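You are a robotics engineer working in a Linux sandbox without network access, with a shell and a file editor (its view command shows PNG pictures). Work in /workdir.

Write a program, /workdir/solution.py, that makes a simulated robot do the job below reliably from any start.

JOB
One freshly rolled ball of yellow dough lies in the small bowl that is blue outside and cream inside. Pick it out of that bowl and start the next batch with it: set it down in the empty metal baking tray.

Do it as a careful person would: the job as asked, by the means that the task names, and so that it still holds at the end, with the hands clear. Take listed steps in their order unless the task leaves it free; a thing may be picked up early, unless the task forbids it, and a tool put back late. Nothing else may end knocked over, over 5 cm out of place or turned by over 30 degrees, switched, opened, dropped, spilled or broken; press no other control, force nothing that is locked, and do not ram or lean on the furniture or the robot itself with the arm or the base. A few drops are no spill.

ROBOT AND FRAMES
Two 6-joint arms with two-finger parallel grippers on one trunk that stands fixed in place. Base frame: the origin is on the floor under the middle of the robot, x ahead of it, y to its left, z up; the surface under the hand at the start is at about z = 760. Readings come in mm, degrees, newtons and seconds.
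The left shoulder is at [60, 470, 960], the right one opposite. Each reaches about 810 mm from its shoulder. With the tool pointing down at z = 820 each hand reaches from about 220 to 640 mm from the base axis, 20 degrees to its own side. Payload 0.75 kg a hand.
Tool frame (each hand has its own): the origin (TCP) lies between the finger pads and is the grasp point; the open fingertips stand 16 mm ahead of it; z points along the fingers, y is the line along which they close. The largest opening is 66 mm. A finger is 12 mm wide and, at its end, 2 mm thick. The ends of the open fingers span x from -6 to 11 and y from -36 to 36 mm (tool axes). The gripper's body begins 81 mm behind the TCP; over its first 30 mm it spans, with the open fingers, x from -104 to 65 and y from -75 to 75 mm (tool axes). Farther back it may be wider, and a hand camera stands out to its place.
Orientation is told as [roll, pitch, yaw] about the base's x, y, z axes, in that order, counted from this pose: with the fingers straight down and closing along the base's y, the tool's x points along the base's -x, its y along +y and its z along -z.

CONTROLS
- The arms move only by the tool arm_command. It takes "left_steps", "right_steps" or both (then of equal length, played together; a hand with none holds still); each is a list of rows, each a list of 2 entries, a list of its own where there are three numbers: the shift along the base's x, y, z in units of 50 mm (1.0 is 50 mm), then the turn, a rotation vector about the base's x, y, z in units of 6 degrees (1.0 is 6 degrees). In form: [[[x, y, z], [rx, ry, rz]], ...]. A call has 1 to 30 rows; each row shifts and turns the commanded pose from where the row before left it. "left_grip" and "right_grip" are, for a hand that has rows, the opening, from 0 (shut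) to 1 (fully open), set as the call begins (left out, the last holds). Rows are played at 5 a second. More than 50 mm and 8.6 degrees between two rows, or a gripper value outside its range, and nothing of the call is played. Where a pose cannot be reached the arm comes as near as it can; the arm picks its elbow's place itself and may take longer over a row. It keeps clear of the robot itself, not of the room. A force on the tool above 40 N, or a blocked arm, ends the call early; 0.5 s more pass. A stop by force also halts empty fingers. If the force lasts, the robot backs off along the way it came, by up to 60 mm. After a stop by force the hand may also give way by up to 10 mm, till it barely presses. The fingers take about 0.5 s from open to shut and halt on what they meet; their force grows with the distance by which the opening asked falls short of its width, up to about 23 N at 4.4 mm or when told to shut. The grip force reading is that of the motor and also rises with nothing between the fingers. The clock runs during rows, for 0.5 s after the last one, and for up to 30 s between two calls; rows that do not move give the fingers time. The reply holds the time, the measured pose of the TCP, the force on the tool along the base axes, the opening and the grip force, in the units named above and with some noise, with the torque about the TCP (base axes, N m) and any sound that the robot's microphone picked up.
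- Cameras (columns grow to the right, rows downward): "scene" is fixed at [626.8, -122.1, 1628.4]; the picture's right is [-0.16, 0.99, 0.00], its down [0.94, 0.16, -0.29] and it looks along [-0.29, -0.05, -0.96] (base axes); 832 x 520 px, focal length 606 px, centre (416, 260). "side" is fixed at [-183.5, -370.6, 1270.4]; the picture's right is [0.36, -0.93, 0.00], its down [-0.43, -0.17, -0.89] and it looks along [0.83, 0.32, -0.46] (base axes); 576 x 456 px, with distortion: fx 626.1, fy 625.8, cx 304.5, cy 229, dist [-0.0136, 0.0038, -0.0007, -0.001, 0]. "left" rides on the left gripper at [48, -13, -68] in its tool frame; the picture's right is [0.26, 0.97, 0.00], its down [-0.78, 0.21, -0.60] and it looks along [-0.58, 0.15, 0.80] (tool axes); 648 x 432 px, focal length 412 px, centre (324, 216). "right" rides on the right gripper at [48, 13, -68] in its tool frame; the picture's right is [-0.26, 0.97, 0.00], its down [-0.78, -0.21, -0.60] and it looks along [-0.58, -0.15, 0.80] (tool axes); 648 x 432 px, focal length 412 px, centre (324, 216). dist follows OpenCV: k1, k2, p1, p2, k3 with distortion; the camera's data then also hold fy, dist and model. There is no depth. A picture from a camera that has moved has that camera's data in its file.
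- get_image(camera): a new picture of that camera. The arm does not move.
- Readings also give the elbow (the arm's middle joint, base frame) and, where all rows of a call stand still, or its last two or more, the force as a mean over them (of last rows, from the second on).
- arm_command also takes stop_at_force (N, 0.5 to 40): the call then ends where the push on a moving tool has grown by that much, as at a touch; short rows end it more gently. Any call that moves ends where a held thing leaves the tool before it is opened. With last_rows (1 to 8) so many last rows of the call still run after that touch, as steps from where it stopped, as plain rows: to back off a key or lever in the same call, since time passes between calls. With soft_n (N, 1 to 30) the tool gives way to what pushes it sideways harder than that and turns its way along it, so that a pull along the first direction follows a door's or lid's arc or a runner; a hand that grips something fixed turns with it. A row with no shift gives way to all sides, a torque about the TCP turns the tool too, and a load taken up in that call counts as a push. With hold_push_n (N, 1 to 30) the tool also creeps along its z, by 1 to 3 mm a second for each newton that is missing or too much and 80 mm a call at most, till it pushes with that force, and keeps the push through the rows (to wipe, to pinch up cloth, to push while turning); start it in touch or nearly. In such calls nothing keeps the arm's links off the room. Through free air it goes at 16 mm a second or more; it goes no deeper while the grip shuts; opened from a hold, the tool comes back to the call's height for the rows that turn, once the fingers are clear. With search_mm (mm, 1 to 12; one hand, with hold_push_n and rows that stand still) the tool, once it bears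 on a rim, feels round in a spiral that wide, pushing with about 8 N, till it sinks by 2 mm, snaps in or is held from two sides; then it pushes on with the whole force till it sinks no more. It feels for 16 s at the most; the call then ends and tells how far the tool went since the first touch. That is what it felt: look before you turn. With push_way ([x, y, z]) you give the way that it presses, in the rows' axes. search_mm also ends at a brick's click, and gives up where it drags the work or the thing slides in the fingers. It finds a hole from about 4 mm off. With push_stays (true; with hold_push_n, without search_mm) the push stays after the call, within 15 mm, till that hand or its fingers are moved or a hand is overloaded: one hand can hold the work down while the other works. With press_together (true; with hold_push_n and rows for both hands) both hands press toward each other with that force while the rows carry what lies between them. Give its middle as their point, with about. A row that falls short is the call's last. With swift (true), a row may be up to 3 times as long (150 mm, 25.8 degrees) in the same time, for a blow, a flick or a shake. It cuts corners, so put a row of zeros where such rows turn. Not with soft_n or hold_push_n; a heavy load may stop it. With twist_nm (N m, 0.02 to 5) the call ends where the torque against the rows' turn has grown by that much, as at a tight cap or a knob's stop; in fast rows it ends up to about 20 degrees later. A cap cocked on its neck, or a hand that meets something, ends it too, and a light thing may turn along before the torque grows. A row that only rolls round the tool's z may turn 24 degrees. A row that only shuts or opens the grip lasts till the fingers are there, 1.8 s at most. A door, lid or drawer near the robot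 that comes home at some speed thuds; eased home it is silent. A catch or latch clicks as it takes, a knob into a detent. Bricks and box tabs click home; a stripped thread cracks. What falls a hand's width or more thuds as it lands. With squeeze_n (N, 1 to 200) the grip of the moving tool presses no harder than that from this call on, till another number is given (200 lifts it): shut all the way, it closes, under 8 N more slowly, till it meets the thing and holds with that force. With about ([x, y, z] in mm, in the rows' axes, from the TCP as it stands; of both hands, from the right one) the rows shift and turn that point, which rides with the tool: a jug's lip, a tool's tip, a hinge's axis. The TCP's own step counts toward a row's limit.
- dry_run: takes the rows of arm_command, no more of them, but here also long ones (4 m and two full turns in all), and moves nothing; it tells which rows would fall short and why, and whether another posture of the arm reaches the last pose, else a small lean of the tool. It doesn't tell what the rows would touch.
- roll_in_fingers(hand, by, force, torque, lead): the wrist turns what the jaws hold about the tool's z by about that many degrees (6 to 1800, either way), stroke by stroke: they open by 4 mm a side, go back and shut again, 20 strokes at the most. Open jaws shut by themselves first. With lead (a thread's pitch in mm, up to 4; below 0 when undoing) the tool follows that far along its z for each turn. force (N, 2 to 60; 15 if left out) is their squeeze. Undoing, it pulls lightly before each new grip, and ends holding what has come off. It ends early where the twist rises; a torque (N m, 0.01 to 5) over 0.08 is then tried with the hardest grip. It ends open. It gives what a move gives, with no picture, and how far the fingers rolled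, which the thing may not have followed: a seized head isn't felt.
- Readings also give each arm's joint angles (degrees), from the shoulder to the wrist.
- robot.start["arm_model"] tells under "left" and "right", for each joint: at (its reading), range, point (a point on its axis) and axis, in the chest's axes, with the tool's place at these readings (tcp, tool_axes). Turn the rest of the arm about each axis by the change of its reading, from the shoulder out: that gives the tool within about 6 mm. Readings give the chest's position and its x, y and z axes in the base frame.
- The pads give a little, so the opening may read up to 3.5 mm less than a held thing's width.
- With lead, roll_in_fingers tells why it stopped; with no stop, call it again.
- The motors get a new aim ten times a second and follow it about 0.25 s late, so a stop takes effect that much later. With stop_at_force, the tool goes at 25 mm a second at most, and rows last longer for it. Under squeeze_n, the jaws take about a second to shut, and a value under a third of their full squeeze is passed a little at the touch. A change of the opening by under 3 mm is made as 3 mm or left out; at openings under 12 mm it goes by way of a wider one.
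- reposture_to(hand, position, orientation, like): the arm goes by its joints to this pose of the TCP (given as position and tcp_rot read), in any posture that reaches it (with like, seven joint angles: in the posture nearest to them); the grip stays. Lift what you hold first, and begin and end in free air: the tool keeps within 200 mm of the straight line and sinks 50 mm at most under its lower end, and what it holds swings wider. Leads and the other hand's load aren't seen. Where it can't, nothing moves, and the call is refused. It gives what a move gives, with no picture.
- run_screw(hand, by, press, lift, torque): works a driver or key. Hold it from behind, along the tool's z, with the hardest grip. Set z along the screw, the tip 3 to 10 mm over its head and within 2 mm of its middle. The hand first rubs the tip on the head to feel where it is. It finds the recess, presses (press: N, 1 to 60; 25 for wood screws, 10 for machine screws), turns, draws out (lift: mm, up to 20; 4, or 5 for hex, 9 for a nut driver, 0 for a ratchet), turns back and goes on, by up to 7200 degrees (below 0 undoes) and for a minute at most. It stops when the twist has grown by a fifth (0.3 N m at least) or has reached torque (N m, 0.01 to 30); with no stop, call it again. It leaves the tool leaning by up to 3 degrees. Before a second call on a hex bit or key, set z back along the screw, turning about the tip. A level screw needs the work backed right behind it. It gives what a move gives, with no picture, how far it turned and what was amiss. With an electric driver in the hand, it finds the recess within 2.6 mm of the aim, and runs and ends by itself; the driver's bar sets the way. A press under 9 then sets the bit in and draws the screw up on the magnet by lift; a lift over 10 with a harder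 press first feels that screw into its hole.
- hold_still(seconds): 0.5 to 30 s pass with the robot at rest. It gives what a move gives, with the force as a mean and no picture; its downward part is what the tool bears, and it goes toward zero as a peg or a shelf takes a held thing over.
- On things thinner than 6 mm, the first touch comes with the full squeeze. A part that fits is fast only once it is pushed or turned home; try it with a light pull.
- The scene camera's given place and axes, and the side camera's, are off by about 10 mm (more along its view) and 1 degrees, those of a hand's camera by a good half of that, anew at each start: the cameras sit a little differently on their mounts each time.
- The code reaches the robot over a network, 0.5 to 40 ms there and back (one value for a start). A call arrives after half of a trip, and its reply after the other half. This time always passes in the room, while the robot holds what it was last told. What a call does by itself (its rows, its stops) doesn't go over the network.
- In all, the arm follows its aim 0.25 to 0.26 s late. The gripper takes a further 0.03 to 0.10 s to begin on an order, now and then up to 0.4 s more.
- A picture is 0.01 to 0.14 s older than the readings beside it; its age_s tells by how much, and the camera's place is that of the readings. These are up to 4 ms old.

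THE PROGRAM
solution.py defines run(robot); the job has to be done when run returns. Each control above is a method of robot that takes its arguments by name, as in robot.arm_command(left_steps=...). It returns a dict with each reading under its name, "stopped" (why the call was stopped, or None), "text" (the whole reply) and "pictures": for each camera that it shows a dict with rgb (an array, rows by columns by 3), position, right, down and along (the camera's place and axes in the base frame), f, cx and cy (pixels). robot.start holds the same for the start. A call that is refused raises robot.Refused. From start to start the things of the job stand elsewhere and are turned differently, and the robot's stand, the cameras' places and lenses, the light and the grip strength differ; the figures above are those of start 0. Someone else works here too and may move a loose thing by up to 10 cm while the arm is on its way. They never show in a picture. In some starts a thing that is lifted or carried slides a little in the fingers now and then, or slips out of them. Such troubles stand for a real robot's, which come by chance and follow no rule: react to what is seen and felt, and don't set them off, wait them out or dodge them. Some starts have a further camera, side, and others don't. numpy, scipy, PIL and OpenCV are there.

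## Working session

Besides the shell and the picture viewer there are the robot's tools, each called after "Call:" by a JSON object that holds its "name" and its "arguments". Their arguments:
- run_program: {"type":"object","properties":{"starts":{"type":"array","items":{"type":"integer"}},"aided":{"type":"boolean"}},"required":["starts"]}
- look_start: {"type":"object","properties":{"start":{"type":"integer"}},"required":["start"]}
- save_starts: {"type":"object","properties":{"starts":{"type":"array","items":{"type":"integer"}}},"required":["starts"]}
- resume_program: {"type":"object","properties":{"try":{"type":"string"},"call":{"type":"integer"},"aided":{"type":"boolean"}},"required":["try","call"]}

Start 0 reads:
t: 0.0
left_position: [353.5, 24.8, 1024.9]
left_tcp_rot: [0.6, 0.4, -0.1]
left_contact_force: [1.6, -2.0, 1.2]
left_wrist_torque: [0.09, 0.04, 0.01]
left_finger_gap: 66.0
left_grip_force: 0.0
left_joint angles: [56.6, 43.2, 0.0, 30.0, 0.0, 107.6, 56.5]
left_elbow: [197.0, 262.1, 1138.0]
right_position: [354.1, -370.8, 1024.7]
right_tcp_rot: [-0.2, 0.4, 0.1]
right_contact_force: [0.4, -0.3, -0.4]
right_wrist_torque: [0.03, -0.02, 0.01]
right_finger_gap: 66.0
right_grip_force: 0.1
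right_joint angles: [18.7, -8.5, 0.0, 106.3, 0.0, 82.6, 18.6]
right_elbow: [74.0, -464.9, 1264.9]
chest position: [-0.1, 0.0, 960.0]
chest axes: [[1.0, 0.0, 0.0], [0.0, 1.0, 0.0], [0.0, 0.0, 1.0]]
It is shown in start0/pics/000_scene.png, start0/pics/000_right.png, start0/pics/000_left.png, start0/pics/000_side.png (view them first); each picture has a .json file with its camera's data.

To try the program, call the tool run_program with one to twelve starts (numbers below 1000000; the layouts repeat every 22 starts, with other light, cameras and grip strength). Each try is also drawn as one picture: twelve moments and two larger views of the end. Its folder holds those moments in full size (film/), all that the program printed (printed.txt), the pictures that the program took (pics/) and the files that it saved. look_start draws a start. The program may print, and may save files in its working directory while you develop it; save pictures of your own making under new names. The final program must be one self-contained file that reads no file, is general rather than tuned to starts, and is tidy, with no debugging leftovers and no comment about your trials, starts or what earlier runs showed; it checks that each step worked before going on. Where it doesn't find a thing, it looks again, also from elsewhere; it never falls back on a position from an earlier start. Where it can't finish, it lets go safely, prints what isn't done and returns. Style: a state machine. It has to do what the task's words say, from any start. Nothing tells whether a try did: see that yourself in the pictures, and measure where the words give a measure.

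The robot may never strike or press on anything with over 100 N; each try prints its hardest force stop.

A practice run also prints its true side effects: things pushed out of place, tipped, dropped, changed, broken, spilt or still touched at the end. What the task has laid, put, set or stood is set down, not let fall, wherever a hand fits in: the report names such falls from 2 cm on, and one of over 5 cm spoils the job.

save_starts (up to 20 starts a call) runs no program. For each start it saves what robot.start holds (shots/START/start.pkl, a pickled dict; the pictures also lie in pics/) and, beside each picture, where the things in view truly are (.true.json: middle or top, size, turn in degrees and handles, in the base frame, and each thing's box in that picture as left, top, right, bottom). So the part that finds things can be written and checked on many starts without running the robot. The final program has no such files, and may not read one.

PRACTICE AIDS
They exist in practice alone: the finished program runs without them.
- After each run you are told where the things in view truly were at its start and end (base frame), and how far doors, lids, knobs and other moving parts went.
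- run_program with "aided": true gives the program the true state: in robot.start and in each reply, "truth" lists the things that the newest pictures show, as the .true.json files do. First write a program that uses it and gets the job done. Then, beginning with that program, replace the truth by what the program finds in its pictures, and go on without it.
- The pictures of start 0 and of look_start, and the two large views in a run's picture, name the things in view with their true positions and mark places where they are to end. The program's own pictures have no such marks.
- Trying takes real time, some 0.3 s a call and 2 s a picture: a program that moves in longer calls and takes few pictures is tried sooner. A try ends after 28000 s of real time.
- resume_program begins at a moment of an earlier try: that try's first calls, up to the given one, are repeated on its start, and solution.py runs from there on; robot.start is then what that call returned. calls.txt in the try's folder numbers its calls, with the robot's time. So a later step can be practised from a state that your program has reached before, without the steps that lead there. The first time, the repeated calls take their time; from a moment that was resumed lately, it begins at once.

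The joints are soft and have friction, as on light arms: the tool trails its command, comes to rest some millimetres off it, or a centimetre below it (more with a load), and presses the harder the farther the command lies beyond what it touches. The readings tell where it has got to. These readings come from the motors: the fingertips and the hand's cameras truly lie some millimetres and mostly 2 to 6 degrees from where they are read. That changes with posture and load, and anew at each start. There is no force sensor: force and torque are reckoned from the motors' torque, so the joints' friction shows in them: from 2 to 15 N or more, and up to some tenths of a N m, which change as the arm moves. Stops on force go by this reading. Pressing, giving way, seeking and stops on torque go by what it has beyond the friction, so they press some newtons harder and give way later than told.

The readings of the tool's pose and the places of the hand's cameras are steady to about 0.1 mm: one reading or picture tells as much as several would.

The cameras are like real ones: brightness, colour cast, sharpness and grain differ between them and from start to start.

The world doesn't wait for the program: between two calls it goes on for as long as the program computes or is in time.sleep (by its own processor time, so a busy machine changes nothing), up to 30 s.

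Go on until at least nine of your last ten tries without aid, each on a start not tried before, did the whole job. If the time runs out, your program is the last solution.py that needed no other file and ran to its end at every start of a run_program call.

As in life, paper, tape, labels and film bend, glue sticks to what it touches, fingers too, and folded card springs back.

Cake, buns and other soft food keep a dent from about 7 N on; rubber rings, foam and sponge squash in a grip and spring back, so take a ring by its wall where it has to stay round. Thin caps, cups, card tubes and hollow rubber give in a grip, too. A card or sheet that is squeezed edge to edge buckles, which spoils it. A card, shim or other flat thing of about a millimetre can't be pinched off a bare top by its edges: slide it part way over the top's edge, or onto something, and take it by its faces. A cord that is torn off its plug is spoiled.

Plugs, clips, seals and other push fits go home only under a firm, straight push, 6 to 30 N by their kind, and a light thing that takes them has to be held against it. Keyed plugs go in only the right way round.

```bash
cd /workdir; ls -laR . | head -50; for f in start0/pics/*.json; do echo $f; cat $f; echo; done; nproc; free -g; python3 -c "import cv2, scipy, numpy, sys; print(cv2.__version__, scipy.__version__, numpy.__version__, sys.version)"
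```

```text
.:
total 16
drwxr-xr-x  4 agent agent 4096 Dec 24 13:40 .
drwxr-xr-x 22 root  root  4096 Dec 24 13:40 ..
drwxr-xr-x  2 agent agent 4096 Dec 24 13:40 pics
drwxr-xr-x  3 agent agent 4096 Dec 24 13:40 start0

./pics:
total 8
drwxr-xr-x 2 agent agent 4096 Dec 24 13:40 .
drwxr-xr-x 4 agent agent 4096 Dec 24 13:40 ..

./start0:
total 12
drwxr-xr-x 3 agent agent 4096 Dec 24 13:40 .
drwxr-xr-x 4 agent agent 4096 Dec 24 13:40 ..
drwxr-xr-x 2 agent agent 4096 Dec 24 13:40 pics

./start0/pics:
total 1788
drwxr-xr-x 2 agent agent   4096 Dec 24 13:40 .
drwxr-xr-x 3 agent agent   4096 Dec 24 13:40 ..
-rw-r--r-- 1 agent agent    192 Jan  1  1970 000_left.json
-rw-r--r-- 1 agent agent 415241 Jan  1  1970 000_left.png
-rw-r--r-- 1 agent agent    198 Jan  1  1970 000_right.json
-rw-r--r-- 1 agent agent 387373 Jan  1  1970 000_right.png
-rw-r--r-- 1 agent agent    197 Jan  1  1970 000_scene.json
-rw-r--r-- 1 agent agent 625296 Jan  1  1970 000_scene.png
-rw-r--r-- 1 agent agent    274 Jan  1  1970 000_side.json
-rw-r--r-- 1 agent agent 370119 Jan  1  1970 000_side.png
start0/pics/000_left.json
{"position": [306.1, 10.8, 1093.0], "right": [-0.2563, 0.9665, 0.0115], "down": [0.78, 0.1997, 0.5931], "along": [0.571, 0.1609, -0.8051], "f": 412.2, "cx": 324.0, "cy": 216.0, "age_s": 0.024}
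start0/pics/000_right.json
{"position": [305.8, -358.1, 1092.5], "right": [0.2526, 0.9676, -0.006], "down": [0.7805, -0.2002, 0.5923], "along": [0.5719, -0.1543, -0.8057], "f": 412.2, "cx": 324.0, "cy": 216.0, "age_s": 0.022}
start0/pics/000_scene.json
{"position": [626.8, -122.1, 1628.4], "right": [-0.1645, 0.9864, 0.0], "down": [0.9441, 0.1574, -0.2895], "along": [-0.2856, -0.0476, -0.9572], "f": 605.5, "cx": 416.0, "cy": 260.0, "age_s": 0.035}
start0/pics/000_side.json
{"position": [-183.5, -370.6, 1270.4], "right": [0.365, -0.931, 0.0], "down": [-0.4295, -0.1684, -0.8872], "along": [0.826, 0.3239, -0.4614], "f": 626.1, "cx": 304.5, "cy": 229.0, "fy": 625.8, "dist": [-0.0136, 0.0038, -0.0007, -0.001, 0], "model": "radial", "age_s": 0.022}
2
               total        used        free      shared  buff/cache   available
Mem:               3           0           3           0           0           3
Swap:              0           0           0
4.12.0 1.16.1 2.3.5 3.13.15 (main, Aug  5 2026, 12:25:43) [GCC 15.3.0]
```

View /workdir/start0/pics/000_scene.png

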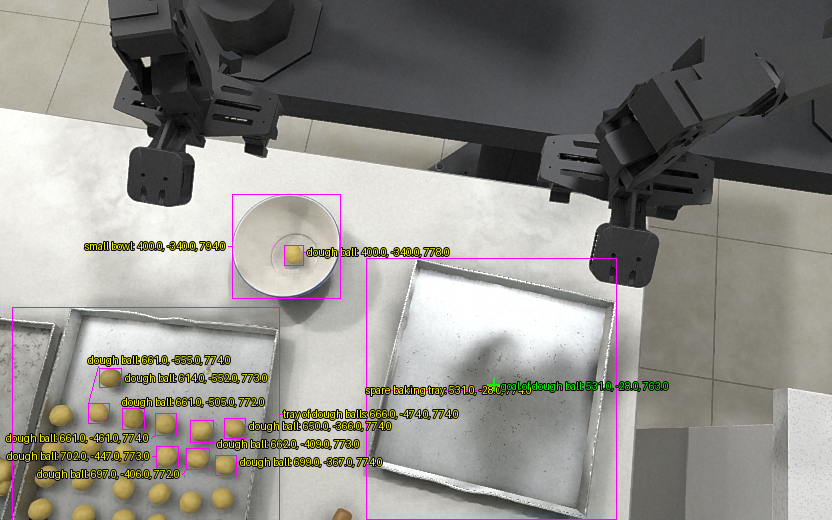

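View /workdir/start0/pics/000_right.png

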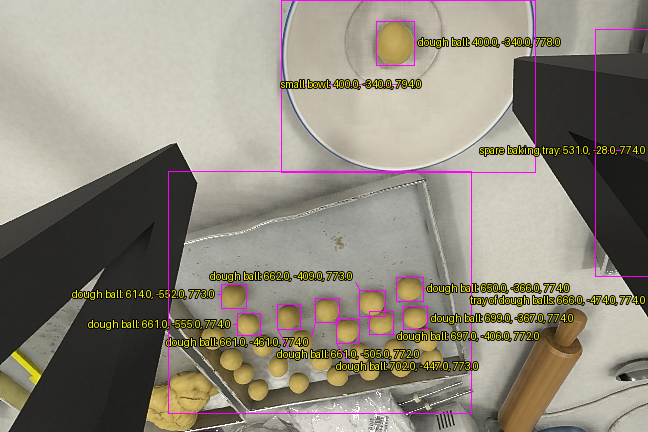

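View /workdir/start0/pics/000_left.png

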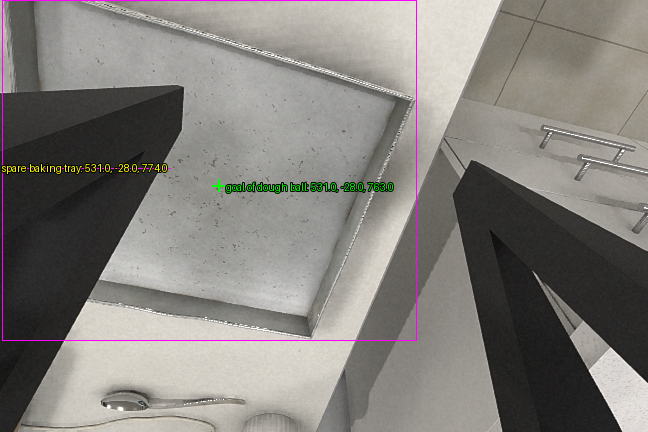

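View /workdir/start0/pics/000_side.png

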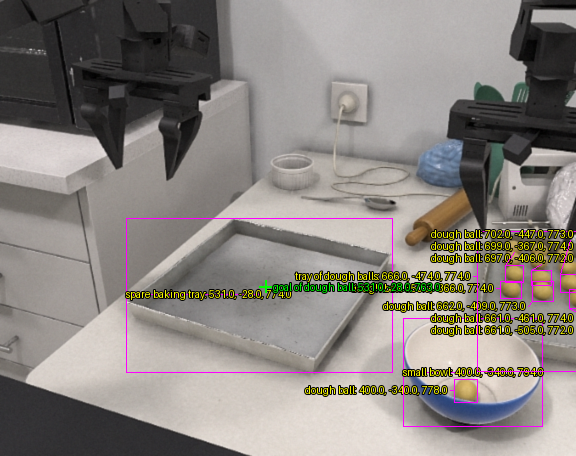

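Call:
{"name": "save_starts", "arguments": {"starts": [0,1,2,3,4,5,6,7,8,9,10,11,12,13,14,15,16,17,18,19]}}

```text
shots/0: start.pkl, pics/000_scene.true.json, pics/000_right.true.json, pics/000_left.true.json, pics/000_side.true.json
shots/1: start.pkl, pics/000_scene.true.json, pics/000_right.true.json, pics/000_left.true.json, pics/000_side.true.json
shots/2: start.pkl, pics/000_scene.true.json, pics/000_right.true.json, pics/000_left.true.json, pics/000_side.true.json
shots/3: start.pkl, pics/000_scene.true.json, pics/000_right.true.json, pics/000_left.true.json, pics/000_side.true.json
shots/4: start.pkl, pics/000_scene.true.json, pics/000_right.true.json, pics/000_left.true.json, pics/000_side.true.json
shots/5: start.pkl, pics/000_scene.true.json, pics/000_right.true.json, pics/000_left.true.json, pics/000_side.true.json
shots/6: start.pkl, pics/000_scene.true.json, pics/000_right.true.json, pics/000_left.true.json, pics/000_side.true.json
shots/7: start.pkl, pics/000_scene.true.json, pics/000_right.true.json, pics/000_left.true.json, pics/000_side.true.json
shots/8: start.pkl, pics/000_scene.true.json, pics/000_right.true.json, pics/000_left.true.json, pics/000_side.true.json
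shots/9: start.pkl, pics/000_scene.true.json, pics/000_right.true.json, pics/000_left.true.json, pics/000_side.true.json
shots/10: start.pkl, pics/000_scene.true.json, pics/000_right.true.json, pics/000_left.true.json, pics/000_side.true.json
shots/11: start.pkl, pics/000_scene.true.json, pics/000_right.true.json, pics/000_left.true.json, pics/000_side.true.json
shots/12: start.pkl, pics/000_scene.true.json, pics/000_right.true.json, pics/000_left.true.json, pics/000_side.true.json
shots/13: start.pkl, pics/000_scene.true.json, pics/000_right.true.json, pics/000_left.true.json, pics/000_side.true.json
shots/14: start.pkl, pics/000_scene.true.json, pics/000_right.true.json, pics/000_left.true.json, pics/000_side.true.json
shots/15: start.pkl, pics/000_scene.true.json, pics/000_right.true.json, pics/000_left.true.json, pics/000_side.true.json
shots/16: start.pkl, pics/000_scene.true.json, pics/000_right.true.json, pics/000_left.true.json, pics/000_side.true.json
shots/17: start.pkl, pics/000_scene.true.json, pics/000_right.true.json, pics/000_left.true.json, pics/000_side.true.json
shots/18: start.pkl, pics/000_scene.true.json, pics/000_right.true.json, pics/000_left.true.json, pics/000_side.true.json
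shots/19: start.pkl, pics/000_scene.true.json, pics/000_right.true.json, pics/000_left.true.json, pics/000_side.true.json
```

```bash
cd /workdir; ls -R shots/0 shots/1; python3 -c "
import pickle
d=pickle.load(open('shots/0/start.pkl','rb'))
for k,v in d.items():
    if k=='pictures':
        for c,p in v.items(): print(c,{a:(b.shape if a=='rgb' else b) for a,b in p.items()})
    else: print(k,':',v)
"; cat shots/0/pics/000_scene.true.json
```

```text
shots/0:
pics
start.pkl

shots/0/pics:
000_left.json
000_left.png
000_left.true.json
000_right.json
000_right.png
000_right.true.json
000_scene.json
000_scene.png
000_scene.true.json
000_side.json
000_side.png
000_side.true.json

shots/1:
pics
start.pkl

shots/1/pics:
000_left.json
000_left.png
000_left.true.json
000_right.json
000_right.png
000_right.true.json
000_scene.json
000_scene.png
000_scene.true.json
000_side.json
000_side.png
000_side.true.json
stopped : None
text : t: 0.0
left_position: [353.5, 24.8, 1024.9]
left_tcp_rot: [0.6, 0.4, -0.1]
left_contact_force: [1.6, -2.0, 1.2]
left_wrist_torque: [0.09, 0.04, 0.01]
left_finger_gap: 66.0
left_grip_force: 0.0
left_joint angles: [56.6, 43.2, 0.0, 30.0, 0.0, 107.6, 56.5]
left_elbow: [197.0, 262.1, 1138.0]
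right_position: [354.1, -370.8, 1024.7]
right_tcp_rot: [-0.2, 0.4, 0.1]
right_contact_force: [0.4, -0.3, -0.4]
right_wrist_torque: [0.03, -0.02, 0.01]
right_finger_gap: 66.0
right_grip_force: 0.1
right_joint angles: [18.7, -8.5, 0.0, 106.3, 0.0, 82.6, 18.6]
right_elbow: [74.0, -464.9, 1264.9]
chest position: [-0.1, 0.0, 960.0]
chest axes: [[1.0, 0.0, 0.0], [0.0, 1.0, 0.0], [0.0, 0.0, 1.0]]
t : 0.0
left_position : [353.5, 24.8, 1024.9]
left_tcp_rot : [0.6, 0.4, -0.1]
left_contact_force : [1.6, -2.0, 1.2]
left_wrist_torque : [0.09, 0.04, 0.01]
left_finger_gap : 66.0
left_grip_force : 0.0
left_joint angles : [56.6, 43.2, 0.0, 30.0, 0.0, 107.6, 56.5]
left_elbow : [197.0, 262.1, 1138.0]
right_position : [354.1, -370.8, 1024.7]
right_tcp_rot : [-0.2, 0.4, 0.1]
right_contact_force : [0.4, -0.3, -0.4]
right_wrist_torque : [0.03, -0.02, 0.01]
right_finger_gap : 66.0
right_grip_force : 0.1
right_joint angles : [18.7, -8.5, 0.0, 106.3, 0.0, 82.6, 18.6]
right_elbow : [74.0, -464.9, 1264.9]
chest position : [-0.1, 0.0, 960.0]
chest axes : [[1.0, 0.0, 0.0], [0.0, 1.0, 0.0], [0.0, 0.0, 1.0]]
scene {'position': array([ 626.8, -122.1, 1628.4]), 'right': array([-0.1645,  0.9864,  0.    ]), 'down': array([ 0.9441,  0.1574, -0.2895]), 'along': array([-0.2856, -0.0476, -0.9572]), 'f': 605.5, 'cx': 416.0, 'cy': 260.0, 'age_s': 0.035, 'rgb': (520, 832, 3)}
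right {'position': array([ 305.8, -358.1, 1092.5]), 'right': array([ 0.2526,  0.9676, -0.006 ]), 'down': array([ 0.7805, -0.2002,  0.5923]), 'along': array([ 0.5719, -0.1543, -0.8057]), 'f': 412.2, 'cx': 324.0, 'cy': 216.0, 'age_s': 0.022, 'rgb': (432, 648, 3)}
left {'position': array([ 306.1,   10.8, 1093. ]), 'right': array([-0.2563,  0.9665,  0.0115]), 'down': array([0.78  , 0.1997, 0.5931]), 'along': array([ 0.571 ,  0.1609, -0.8051]), 'f': 412.2, 'cx': 324.0, 'cy': 216.0, 'age_s': 0.024, 'rgb': (432, 648, 3)}
side {'position': array([-183.5, -370.6, 1270.4]), 'right': array([ 0.365, -0.931,  0.   ]), 'down': array([-0.4295, -0.1684, -0.8872]), 'along': array([ 0.826 ,  0.3239, -0.4614]), 'f': 626.1, 'cx': 304.5, 'cy': 229.0, 'fy': 625.8, 'dist': array([-0.0136,  0.0038, -0.0007, -0.001 ,  0.    ]), 'model': 'radial', 'age_s': 0.022, 'rgb': (456, 576, 3)}
arm_model : {'left': {'at': [56.61, 43.21, 0.0, 29.98, 0.03, 107.59, 56.5], 'range': [[-175.0, 175.0], [-104.0, 70.0], [0.0, 0.0], [2.0, 178.0], [-175.0, 175.0], [-105.0, 126.0], [-175.0, 175.0]], 'point': [[60.0, 470.0, -48.1], [60.0, 470.0, 0.0], [60.0, 470.0, 0.0], [196.9, 262.3, 177.9], [302.3, 102.4, 235.7], [355.0, 22.5, 264.7], [354.2, 23.7, 159.9]], 'axis': [[0.0, 0.0, -1.0], [0.8349, 0.5503, 0.0], [0.0, 0.0, 0.0], [0.8349, 0.5503, 0.0], [-0.5268, 0.7993, -0.2892], [0.835, 0.5502, -0.0004], [0.0078, -0.0111, 0.9999]], 'slides': [False, False, False, False, False, False, False], 'tcp': [353.5, 24.7, 64.9], 'tool_axes': [[-1.0, 0.0012, 0.007], [0.0013, 0.9999, 0.0111], [-0.007, 0.0111, -0.9999]]}, 'right': {'at': [18.69, -8.46, 0.0, 106.32, -0.05, 82.59, 18.56], 'range': [[-175.0, 175.0], [-104.0, 70.0], [0.0, 0.0], [2.0, 178.0], [-175.0, 175.0], [-105.0, 126.0], [-175.0, 175.0]], 'point': [[60.0, -470.0, -48.0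], [60.0, -470.0, 0.0], [60.0, -470.0, 0.0], [74.0, -465.3, 305.5], [261.7, -401.8, 278.1], [355.5, -370.1, 264.4], [354.8, -370.4, 159.7]], 'axis': [[0.0, 0.0, 1.0], [-0.3204, 0.9473, 0.0], [0.0, 0.0, 0.0], [-0.3204, 0.9473, 0.0], [0.9384, 0.3174, -0.1368], [-0.3205, 0.9472, -0.0009], [-0.0072, -0.0033, -1.0]], 'slides': [False, False, False, False, False, False, False], 'tcp': [354.2, -370.7, 64.7], 'tool_axes': [[-1.0, -0.0016, 0.0064], [-0.0016, 1.0, -0.0033], [-0.0064, -0.0033, -1.0]]}}
{"time_s": 0.0, "things": [{"name": "dough ball", "centre": [400.0, -340.0, 778.0], "corners": [[414.0, -339.0, 780.0], [403.0, -327.0, 779.0], [386.0, -341.0, 780.0], [401.0, -352.0, 774.0]], "top_z": 791.0, "box": [284, 245, 303, 265]}, {"name": "spare baking tray", "top": [531.0, -28.0, 763.0], "size": [260.0, 260.0], "yaw": 86.0}, {"name": "small bowl", "centre": [400.0, -340.0, 794.0], "size": [150.0, 148.0, 68.0], "yaw": -90.0, "tilt": 0, "foot_top_z": [760.0, 828.0], "box": [232, 194, 340, 298]}, {"name": "spare baking tray", "centre": [531.0, -28.0, 774.0], "size": [289.0, 289.0, 28.0], "yaw": 86.0, "tilt": 0, "foot_top_z": [760.0, 788.0], "box": [366, 258, 616, 519]}, {"name": "dough ball", "centre": [650.0, -366.0, 774.0], "corners": [[664.0, -364.0, 774.0], [654.0, -353.0, 775.0], [639.0, -368.0, 774.0], [649.0, -380.0, 775.0]], "top_z": 786.0, "box": [224, 418, 245, 438]}, {"name": "dough ball", "centre": [662.0, -409.0, 773.0], "corners": [[675.0, -407.0, 774.0], [659.0, -396.0, 774.0], [649.0, -412.0, 774.0], [665.0, -423.0, 774.0]], "top_z": 787.0, "box": [190, 420, 213, 442]}, {"name": "dough ball", "centre": [614.0, -552.0, 773.0], "corners": [[624.0, -545.0, 774.0], [611.0, -540.0, 775.0], [603.0, -559.0, 774.0], [617.0, -565.0, 775.0]], "top_z": 786.0, "box": [99,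 368, 121, 387]}, {"name": "dough ball", "centre": [661.0, -461.0, 774.0], "corners": [[674.0, -458.0, 775.0], [663.0, -447.0, 774.0], [647.0, -463.0, 775.0], [658.0, -473.0, 775.0]], "top_z": 786.0, "box": [155, 413, 176, 435]}, {"name": "dough ball", "centre": [661.0, -505.0, 772.0], "corners": [[674.0, -509.0, 774.0], [669.0, -494.0, 773.0], [648.0, -501.0, 775.0], [662.0, -518.0, 773.0]], "top_z": 786.0, "box": [122, 408, 144, 429]}, {"name": "tray of dough balls", "centre": [666.0, -474.0, 774.0], "size": [299.0, 295.0, 28.0], "yaw": -87.0, "tilt": 0, "foot_top_z": [760.0, 788.0], "box": [12, 307, 279, 520]}, {"name": "dough ball", "centre": [697.0, -406.0, 772.0], "corners": [[708.0, -412.0, 773.0], [699.0, -392.0, 774.0], [685.0, -408.0, 773.0], [694.0, -419.0, 775.0]], "top_z": 786.0, "box": [186, 448, 209, 469]}, {"name": "dough ball", "centre": [699.0, -367.0, 774.0], "corners": [[709.0, -372.0, 769.0], [705.0, -355.0, 774.0], [691.0, -357.0, 774.0], [693.0, -379.0, 774.0]], "top_z": 785.0, "box": [215, 455, 236, 475]}, {"name": "dough ball", "centre": [702.0, -447.0, 773.0], "corners": [[713.0, -443.0, 773.0], [697.0, -434.0, 774.0], [689.0, -450.0, 775.0], [705.0, -459.0, 774.0]], "top_z": 787.0, "box": [156, 446, 178, 467]}, {"name": "dough ball", "centre": [661.0, -555.0, 774.0], "corners": [[674.0, -554.0, 775.0], [661.0, -543.0, 774.0], [649.0, -555.0, 774.0], [662.0, -567.0, 773.0]], "top_z": 786.0, "box": [88, 403, 109, 423]}]}
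```

Call:
{"name": "save_starts", "arguments": {"starts": [20,21,22,23,24,25,26,27,28,29,30,31,32,33,34,35,36,37,38,39]}}

```text
shots/20: start.pkl, pics/000_scene.true.json, pics/000_right.true.json, pics/000_left.true.json, pics/000_side.true.json
shots/21: start.pkl, pics/000_scene.true.json, pics/000_right.true.json, pics/000_left.true.json, pics/000_side.true.json
shots/22: start.pkl, pics/000_scene.true.json, pics/000_right.true.json, pics/000_left.true.json, pics/000_side.true.json
shots/23: start.pkl, pics/000_scene.true.json, pics/000_right.true.json, pics/000_left.true.json, pics/000_side.true.json
shots/24: start.pkl, pics/000_scene.true.json, pics/000_right.true.json, pics/000_left.true.json, pics/000_side.true.json
shots/25: start.pkl, pics/000_scene.true.json, pics/000_right.true.json, pics/000_left.true.json, pics/000_side.true.json
shots/26: start.pkl, pics/000_scene.true.json, pics/000_right.true.json, pics/000_left.true.json, pics/000_side.true.json
shots/27: start.pkl, pics/000_scene.true.json, pics/000_right.true.json, pics/000_left.true.json, pics/000_side.true.json
shots/28: start.pkl, pics/000_scene.true.json, pics/000_right.true.json, pics/000_left.true.json, pics/000_side.true.json
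shots/29: start.pkl, pics/000_scene.true.json, pics/000_right.true.json, pics/000_left.true.json, pics/000_side.true.json
shots/30: start.pkl, pics/000_scene.true.json, pics/000_right.true.json, pics/000_left.true.json, pics/000_side.true.json
shots/31: start.pkl, pics/000_scene.true.json, pics/000_right.true.json, pics/000_left.true.json, pics/000_side.true.json
shots/32: start.pkl, pics/000_scene.true.json, pics/000_right.true.json, pics/000_left.true.json, pics/000_side.true.json
shots/33: start.pkl, pics/000_scene.true.json, pics/000_right.true.json, pics/000_left.true.json, pics/000_side.true.json
shots/34: start.pkl, pics/000_scene.true.json, pics/000_right.true.json, pics/000_left.true.json, pics/000_side.true.json
shots/35: start.pkl, pics/000_scene.true.json, pics/000_right.true.json, pics/000_left.true.json, pics/000_side.true.json
shots/36: start.pkl, pics/000_scene.true.json, pics/000_right.true.json, pics/000_left.true.json, pics/000_side.true.json
shots/37: start.pkl, pics/000_scene.true.json, pics/000_right.true.json, pics/000_left.true.json, pics/000_side.true.json
shots/38: start.pkl, pics/000_scene.true.json, pics/000_right.true.json, pics/000_left.true.json, pics/000_side.true.json
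shots/39: start.pkl, pics/000_scene.true.json, pics/000_right.true.json, pics/000_left.true.json, pics/000_side.true.json
```

```bash
cd /workdir; mkdir -p dev; cat > dev/mont.py <<'E'
import pickle,sys,cv2,numpy as np
def mont(ims,cols,scale,out,labels=None):
    ims=[cv2.resize(i,None,fx=scale,fy=scale,interpolation=cv2.INTER_AREA) for i in ims]
    h=max(i.shape[0] for i in ims);w=max(i.shape[1] for i in ims)
    rows=(len(ims)+cols-1)//cols
    M=np.zeros((rows*h,cols*w,3),np.uint8)
    for k,i in enumerate(ims):
        i=i.copy()
        if labels: cv2.putText(i,str(labels[k]),(5,20),0,0.6,(255,0,0),2)
        M[k//cols*h:k//cols*h+i.shape[0],k%cols*w:k%cols*w+i.shape[1]]=i
    cv2.imwrite(out,M[...,::-1])
if __name__=='__main__':
    cam=sys.argv[1];a,b=int(sys.argv[2]),int(sys.argv[3])
    ims=[];L=[]
    for s in range(a,b):
        d=pickle.load(open(f'shots/{s}/start.pkl','rb'))
        if cam in d['pictures']: ims.append(d['pictures'][cam]['rgb']);L.append(s)
    mont(ims,3,float(sys.argv[4]),sys.argv[5],L)
E
python3 dev/mont.py scene 0 12 0.75 dev/m1.png; python3 dev/mont.py scene 12 24 0.75 dev/m2.png
python3 - <<'E'
import json,pickle,glob
for s in range(40):
    try: d=pickle.load(open(f'/workdir/shots/{s}/start.pkl','rb'))
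    except: continue
    T={}
    for f in glob.glob(f'/workdir/shots/{s}/pics/*.true.json'):
        for t in json.load(open(f))['things']:
            if 'centre' in t: T.setdefault(t['name'],{})[tuple(t['centre'])]=t
    b=list(T['small bowl'].values())[0]; tr=list(T['spare baking tray'].values())[0]
    ball=min(T['dough ball'].values(),key=lambda t:(t['centre'][0]-b['centre'][0])**2+(t['centre'][1]-b['centre'][1])**2)
    print(s,list(d['pictures']),'bowl',b['centre'],b['size'],'ball',ball['centre'],ball['top_z'],'tray',tr['centre'],tr['size'],tr['yaw'],'L',d['left_position'],'R',d['right_position'],d['pictures']['scene']['position'], [k for k in T])
E
```

```text
0 ['scene', 'right', 'left', 'side'] bowl [400.0, -340.0, 794.0] [150.0, 148.0, 68.0] ball [400.0, -340.0, 778.0] 791.0 tray [531.0, -28.0, 774.0] [289.0, 289.0, 28.0] 86.0 L [353.5, 24.8, 1024.9] R [354.1, -370.8, 1024.7] [ 626.8 -122.1 1628.4] ['dough ball', 'small bowl', 'spare baking tray', 'tray of dough balls']
1 ['scene', 'right', 'left', 'side'] bowl [400.0, -340.0, 794.0] [150.0, 148.0, 68.0] ball [400.0, -340.0, 778.0] 791.0 tray [530.0, -24.0, 774.0] [289.0, 289.0, 28.0] -12.0 L [290.2, -4.0, 991.1] R [418.2, -392.5, 967.2] [ 583.3 -217.9 1648.7] ['dough ball', 'small bowl', 'tray of dough balls', 'spare baking tray']
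2 ['scene', 'right', 'left', 'side'] bowl [400.0, -140.0, 794.0] [150.0, 148.0, 68.0] ball [400.0, -140.0, 778.0] 791.0 tray [543.0, 151.0, 774.0] [289.0, 289.0, 28.0] -8.0 L [327.1, 135.7, 997.3] R [316.0, -160.1, 1045.4] [ 468.4   35.6 1703.3] ['dough ball', 'small bowl', 'spare baking tray']
3 ['scene', 'right', 'left', 'side'] bowl [400.0, -140.0, 794.0] [150.0, 148.0, 68.0] ball [400.0, -140.0, 778.0] 791.0 tray [622.0, 242.0, 774.0] [289.0, 289.0, 28.0] 90.0 L [354.9, 221.0, 987.7] R [329.8, -127.9, 1023.0] [ 267.9  121.5 1741.9] ['dough ball', 'small bowl', 'spare baking tray', 'tray of dough balls']
4 ['scene', 'right', 'left', 'side'] bowl [400.0, -140.0, 794.0] [150.0, 148.0, 68.0] ball [400.0, -140.0, 778.0] 791.0 tray [546.0, 249.0, 774.0] [289.0, 289.0, 28.0] -103.0 L [312.0, 168.1, 1048.4] R [336.6, -108.7, 977.2] [ 273.9  371.8 1705.4] ['dough ball', 'small bowl', 'spare baking tray', 'tray of dough balls']
5 ['scene', 'right', 'left', 'side'] bowl [400.0, -140.0, 794.0] [150.0, 148.0, 68.0] ball [400.0, -140.0, 778.0] 791.0 tray [535.0, 143.0, 774.0] [289.0, 289.0, 28.0] 5.0 L [331.1, 126.7, 1028.9] R [323.7, -142.7, 1022.2] [ 707.2  234.7 1998.3] ['dough ball', 'small bowl', 'spare baking tray', 'tray of dough balls']
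6 ['scene', 'right', 'left', 'side'] bowl [400.0, -40.0, 794.0] [150.0, 148.0, 68.0] ball [400.0, -40.0, 778.0] 791.0 tray [546.0, 291.0, 774.0] [289.0, 289.0, 28.0] 96.0 L [367.7, 305.1, 1050.0] R [353.4, -21.2, 992.7] [ 739.2  223.1 2045.5] ['dough ball', 'small bowl', 'spare baking tray', 'tray of dough balls']Traceback (most recent call last):
  File "<stdin>", line 9, in <module>
KeyError: 'spare baking tray'
```

```bash
cd /workdir; cat > dev/truth.py <<'E'
import json,pickle,glob
def load(s):
    d=pickle.load(open(f'/workdir/shots/{s}/start.pkl','rb'))
    T={}
    for f in glob.glob(f'/workdir/shots/{s}/pics/*.true.json'):
        for t in json.load(open(f))['things']:
            if 'centre' in t: T.setdefault(t['name'],{})[tuple(t['centre'])]=t
            else: T.setdefault('goal',{})[tuple(t['top'])]=t
    return d,{k:list(v.values()) for k,v in T.items()}
if __name__=='__main__':
  for s in range(40):
    d,T=load(s)
    b=T['small bowl'][0]; tr=T.get('spare baking tray',[None])[0]
    ball=min(T['dough ball'],key=lambda t:(t['centre'][0]-b['centre'][0])**2+(t['centre'][1]-b['centre'][1])**2)
    print(s,len(d['pictures']),'bowl',b['centre'],b['size'],'ball',ball['centre'],ball['top_z'],'tray',tr and (tr['centre'],tr['size'],tr['yaw']),'L',d['left_position'],'R',d['right_position'],d['pictures']['scene']['position'], [k for k in T if k not in('dough ball','small bowl','spare baking tray','goal')])
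E
python3 dev/truth.py
```

```text
0 4 bowl [400.0, -340.0, 794.0] [150.0, 148.0, 68.0] ball [400.0, -340.0, 778.0] 791.0 tray ([531.0, -28.0, 774.0], [289.0, 289.0, 28.0], 86.0) L [353.5, 24.8, 1024.9] R [354.1, -370.8, 1024.7] [ 626.8 -122.1 1628.4] ['tray of dough balls']
1 4 bowl [400.0, -340.0, 794.0] [150.0, 148.0, 68.0] ball [400.0, -340.0, 778.0] 791.0 tray ([530.0, -24.0, 774.0], [289.0, 289.0, 28.0], -12.0) L [290.2, -4.0, 991.1] R [418.2, -392.5, 967.2] [ 583.3 -217.9 1648.7] ['tray of dough balls']
2 4 bowl [400.0, -140.0, 794.0] [150.0, 148.0, 68.0] ball [400.0, -140.0, 778.0] 791.0 tray ([543.0, 151.0, 774.0], [289.0, 289.0, 28.0], -8.0) L [327.1, 135.7, 997.3] R [316.0, -160.1, 1045.4] [ 468.4   35.6 1703.3] []
3 4 bowl [400.0, -140.0, 794.0] [150.0, 148.0, 68.0] ball [400.0, -140.0, 778.0] 791.0 tray ([622.0, 242.0, 774.0], [289.0, 289.0, 28.0], 90.0) L [354.9, 221.0, 987.7] R [329.8, -127.9, 1023.0] [ 267.9  121.5 1741.9] ['tray of dough balls']
4 4 bowl [400.0, -140.0, 794.0] [150.0, 148.0, 68.0] ball [400.0, -140.0, 778.0] 791.0 tray ([546.0, 249.0, 774.0], [289.0, 289.0, 28.0], -103.0) L [312.0, 168.1, 1048.4] R [336.6, -108.7, 977.2] [ 273.9  371.8 1705.4] ['tray of dough balls']
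5 4 bowl [400.0, -140.0, 794.0] [150.0, 148.0, 68.0] ball [400.0, -140.0, 778.0] 791.0 tray ([535.0, 143.0, 774.0], [289.0, 289.0, 28.0], 5.0) L [331.1, 126.7, 1028.9] R [323.7, -142.7, 1022.2] [ 707.2  234.7 1998.3] ['tray of dough balls']
6 4 bowl [400.0, -40.0, 794.0] [150.0, 148.0, 68.0] ball [400.0, -40.0, 778.0] 791.0 tray ([546.0, 291.0, 774.0], [289.0, 289.0, 28.0], 96.0) L [367.7, 305.1, 1050.0] R [353.4, -21.2, 992.7] [ 739.2  223.1 2045.5] ['tray of dough balls']
7 4 bowl [400.0, -240.0, 794.0] [150.0, 148.0, 68.0] ball [400.0, -240.0, 778.0] 791.0 tray None L [277.9, 82.6, 1059.8] R [408.4, -305.8, 961.5] [ 602.4   21.2 1647.5] ['tray of dough balls']
8 4 bowl [400.0, -340.0, 794.0] [150.0, 148.0, 68.0] ball [400.0, -340.0, 778.0] 791.0 tray ([541.0, -47.0, 774.0], [289.0, 289.0, 28.0], -85.0) L [289.6, 14.6, 1053.4] R [332.2, -406.5, 981.9] [ 554.2 -188.4 1651. ] ['tray of dough balls']
9 4 bowl [400.0, -40.0, 794.0] [150.0, 148.0, 68.0] ball [400.0, -40.0, 778.0] 791.0 tray ([545.0, 286.0, 774.0], [289.0, 289.0, 28.0], -87.0) L [354.2, 334.7, 978.7] R [351.2, -47.2, 1036.7] [ 485.2  229.6 1728.3] ['tray of dough balls']
10 4 bowl [450.0, -90.0, 794.0] [150.0, 148.0, 68.0] ball [450.0, -90.0, 778.0] 791.0 tray ([591.0, 157.0, 774.0], [289.0, 289.0, 28.0], -178.0) L [323.6, 143.2, 1040.2] R [384.3, -164.6, 978.9] [ 564.2  338.3 1617.5] ['tray of dough balls']
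11 4 bowl [400.0, -40.0, 794.0] [150.0, 148.0, 68.0] ball [400.0, -40.0, 778.0] 791.0 tray ([547.0, 229.0, 774.0], [289.0, 289.0, 28.0], 180.0) L [342.3, 241.4, 1060.3] R [285.1, -52.7, 1058.7] [ 640.1 -235.1 1971.8] []
12 4 bowl [400.0, -140.0, 794.0] [150.0, 148.0, 68.0] ball [400.0, -140.0, 778.0] 791.0 tray ([541.0, 128.0, 774.0], [289.0, 289.0, 28.0], 95.0) L [370.5, 193.3, 972.9] R [320.5, -151.3, 1060.1] [ 682.2  144.6 1639.2] []
13 4 bowl [400.0, -340.0, 794.0] [150.0, 148.0, 68.0] ball [400.0, -340.0, 778.0] 791.0 tray ([570.0, 13.0, 774.0], [289.0, 289.0, 28.0], -93.0) L [289.9, 7.0, 1048.6] R [403.1, -418.4, 1012.7] [ 593.9 -241.2 2019.6] ['tray of dough balls']
14 4 bowl [400.0, -140.0, 794.0] [150.0, 148.0, 68.0] ball [400.0, -140.0, 778.0] 791.0 tray ([630.0, 232.0, 774.0], [289.0, 289.0, 28.0], 73.0) L [319.0, 154.2, 1025.6] R [277.6, -83.1, 1047.1] [ 611.   220.7 1769.8] []
15 4 bowl [400.0, -140.0, 794.0] [150.0, 148.0, 68.0] ball [400.0, -140.0, 778.0] 791.0 tray ([553.0, 132.0, 774.0], [289.0, 289.0, 28.0], 89.0) L [323.1, 145.6, 1057.4] R [372.5, -191.1, 1018.7] [ 813.    52.1 1960.7] ['tray of dough balls']
16 4 bowl [400.0, -40.0, 794.0] [150.0, 148.0, 68.0] ball [400.0, -40.0, 778.0] 791.0 tray ([562.0, 313.0, 774.0], [289.0, 289.0, 28.0], 0.0) L [397.4, 302.2, 1027.9] R [349.5, -51.1, 988.4] [ 488.1  152.7 1744. ] ['tray of dough balls', 'countertop oven timer dial']
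17 4 bowl [400.0, -140.0, 794.0] [150.0, 148.0, 68.0] ball [400.0, -140.0, 778.0] 791.0 tray ([546.0, 152.0, 774.0], [289.0, 289.0, 28.0], 4.0) L [328.5, 133.1, 1001.9] R [327.2, -135.6, 1025.3] [ 611.4  169.8 1677.7] ['tray of dough balls']
18 4 bowl [400.0, -140.0, 794.0] [150.0, 148.0, 68.0] ball [400.0, -140.0, 778.0] 791.0 tray ([534.0, 237.0, 774.0], [289.0, 289.0, 28.0], -166.0) L [313.4, 165.2, 1046.7] R [331.3, -122.7, 1009.9] [ 483.6  238.8 1739.7] ['tray of dough balls']
19 4 bowl [400.0, -340.0, 794.0] [150.0, 148.0, 68.0] ball [400.0, -340.0, 778.0] 791.0 tray ([540.0, 21.0, 774.0], [289.0, 289.0, 28.0], 14.0) L [352.2, 31.7, 984.9] R [371.3, -325.0, 1032.7] [ 534.5   95.5 1657.4] ['tray of dough balls', 'countertop oven timer dial']
20 4 bowl [400.0, -40.0, 794.0] [150.0, 148.0, 68.0] ball [400.0, -40.0, 778.0] 791.0 tray ([539.0, 337.0, 774.0], [289.0, 289.0, 28.0], 76.0) L [407.2, 301.1, 1000.3] R [284.9, -56.9, 1055.9] [ 677.5  252.8 1728.2] []
21 4 bowl [400.0, -140.0, 794.0] [150.0, 148.0, 68.0] ball [400.0, -140.0, 778.0] 791.0 tray ([540.0, 128.0, 774.0], [289.0, 289.0, 28.0], 3.0) L [407.2, 201.2, 989.1] R [331.0, -125.9, 1045.2] [ 526.   188.2 1674.7] []
22 4 bowl [400.0, -340.0, 794.0] [150.0, 148.0, 68.0] ball [400.0, -340.0, 778.0] 791.0 tray ([531.0, -28.0, 774.0], [289.0, 289.0, 28.0], 86.0) L [289.1, -0.9, 938.5] R [286.1, -345.1, 977.0] [ 684.1  -86.9 1976.9] []
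23 4 bowl [400.0, -340.0, 794.0] [150.0, 148.0, 68.0] ball [400.0, -340.0, 778.0] 791.0 tray ([530.0, -24.0, 774.0], [289.0, 289.0, 28.0], -12.0) L [290.3, -7.2, 1044.5] R [428.3, -393.5, 1064.0] [ 499.2 -140.1 1667.3] ['tray of dough balls']
24 4 bowl [400.0, -140.0, 794.0] [150.0, 148.0, 68.0] ball [400.0, -140.0, 778.0] 791.0 tray ([543.0, 151.0, 774.0], [289.0, 289.0, 28.0], -8.0) L [275.0, 92.6, 1061.8] R [338.5, -102.6, 989.3] [ 537.4  145.4 1699.3] ['tray of dough balls']
25 4 bowl [400.0, -140.0, 794.0] [150.0, 148.0, 68.0] ball [400.0, -140.0, 778.0] 791.0 tray ([622.0, 242.0, 774.0], [289.0, 289.0, 28.0], 90.0) L [316.9, 158.9, 1066.5] R [329.0, -130.3, 1058.8] [ 778.7  384.9 2035.1] []
26 4 bowl [400.0, -140.0, 794.0] [150.0, 148.0, 68.0] ball [400.0, -140.0, 778.0] 791.0 tray ([546.0, 249.0, 774.0], [289.0, 289.0, 28.0], -103.0) L [374.3, 187.7, 1007.3] R [343.0, -87.3, 982.6] [ 612.2  111.7 1738.7] ['tray of dough balls']
27 4 bowl [400.0, -140.0, 794.0] [150.0, 148.0, 68.0] ball [400.0, -140.0, 778.0] 791.0 tray ([535.0, 143.0, 774.0], [289.0, 289.0, 28.0], 5.0) L [337.4, 108.9, 1018.6] R [337.3, -106.7, 988.2] [ 385.3 -212.5 1646.8] ['tray of dough balls']
28 4 bowl [400.0, -40.0, 794.0] [150.0, 148.0, 68.0] ball [400.0, -40.0, 778.0] 791.0 tray ([546.0, 291.0, 774.0], [289.0, 289.0, 28.0], 96.0) L [349.1, 280.3, 990.8] R [345.1, -77.8, 1015.0] [ 624.5  203.6 1714.5] ['tray of dough balls']
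29 4 bowl [400.0, -240.0, 794.0] [150.0, 148.0, 68.0] ball [400.0, -240.0, 778.0] 791.0 tray ([534.0, 95.0, 774.0], [289.0, 289.0, 28.0], -175.0) L [349.1, 58.7, 1019.8] R [419.7, -250.3, 964.4] [  32.1 -175.3 1957.7] ['tray of dough balls']
30 4 bowl [400.0, -340.0, 794.0] [150.0, 148.0, 68.0] ball [400.0, -340.0, 778.0] 791.0 tray ([541.0, -47.0, 774.0], [289.0, 289.0, 28.0], -85.0) L [288.6, -15.8, 936.8] R [413.2, -374.2, 986.5] [ 461.1  -12.2 1653.1] ['tray of dough balls']
31 4 bowl [400.0, -40.0, 794.0] [150.0, 148.0, 68.0] ball [400.0, -40.0, 778.0] 791.0 tray ([545.0, 286.0, 774.0], [289.0, 289.0, 28.0], -87.0) L [424.1, 283.5, 1029.1] R [349.6, -58.5, 994.9] [ 616.2   58.2 2062.6] ['tray of dough balls']
32 4 bowl [450.0, -90.0, 794.0] [150.0, 148.0, 68.0] ball [450.0, -90.0, 778.0] 791.0 tray ([591.0, 157.0, 774.0], [289.0, 289.0, 28.0], -178.0) L [316.9, 157.3, 1042.9] R [322.4, -146.1, 1030.6] [ 614.    21.8 1664.6] []
33 4 bowl [400.0, -40.0, 794.0] [150.0, 148.0, 68.0] ball [400.0, -40.0, 778.0] 791.0 tray ([547.0, 229.0, 774.0], [289.0, 289.0, 28.0], 180.0) L [365.4, 204.4, 1031.9] R [349.0, -57.2, 974.0] [ 608.9  162.9 1683.2] ['tray of dough balls']
34 4 bowl [400.0, -140.0, 794.0] [150.0, 148.0, 68.0] ball [400.0, -140.0, 778.0] 791.0 tray ([541.0, 128.0, 774.0], [289.0, 289.0, 28.0], 95.0) L [315.7, 160.7, 1038.1] R [372.5, -189.4, 976.7] [ 560.3  -93.4 1656.6] ['tray of dough balls']
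35 4 bowl [400.0, -340.0, 794.0] [150.0, 148.0, 68.0] ball [400.0, -340.0, 778.0] 791.0 tray ([570.0, 13.0, 774.0], [289.0, 289.0, 28.0], -93.0) L [286.5, 45.0, 1042.2] R [337.6, -369.3, 972.8] [ 643.9  166.  1969.1] ['tray of dough balls']
36 4 bowl [400.0, -140.0, 794.0] [150.0, 148.0, 68.0] ball [400.0, -140.0, 778.0] 791.0 tray ([630.0, 232.0, 774.0], [289.0, 289.0, 28.0], 73.0) L [354.7, 222.7, 1063.2] R [337.3, -106.5, 993.3] [ 651.1  -17.3 1758.1] ['tray of dough balls']
37 4 bowl [400.0, -140.0, 794.0] [150.0, 148.0, 68.0] ball [400.0, -140.0, 778.0] 791.0 tray ([553.0, 132.0, 774.0], [289.0, 289.0, 28.0], 89.0) L [327.1, 136.5, 998.6] R [269.3, -108.9, 1068.3] [ 581.6    3.2 1677.7] []
38 4 bowl [400.0, -40.0, 794.0] [150.0, 148.0, 68.0] ball [400.0, -40.0, 778.0] 791.0 tray ([562.0, 313.0, 774.0], [289.0, 289.0, 28.0], 0.0) L [337.5, 307.9, 1050.0] R [351.7, -35.0, 960.7] [ 683.1  194.2 1704.9] ['tray of dough balls']
39 4 bowl [400.0, -140.0, 794.0] [150.0, 148.0, 68.0] ball [400.0, -140.0, 778.0] 791.0 tray ([546.0, 152.0, 774.0], [289.0, 289.0, 28.0], 4.0) L [319.8, 152.4, 1027.6] R [318.3, -156.1, 1048.3] [ 571.1  154.2 1685. ] []
```

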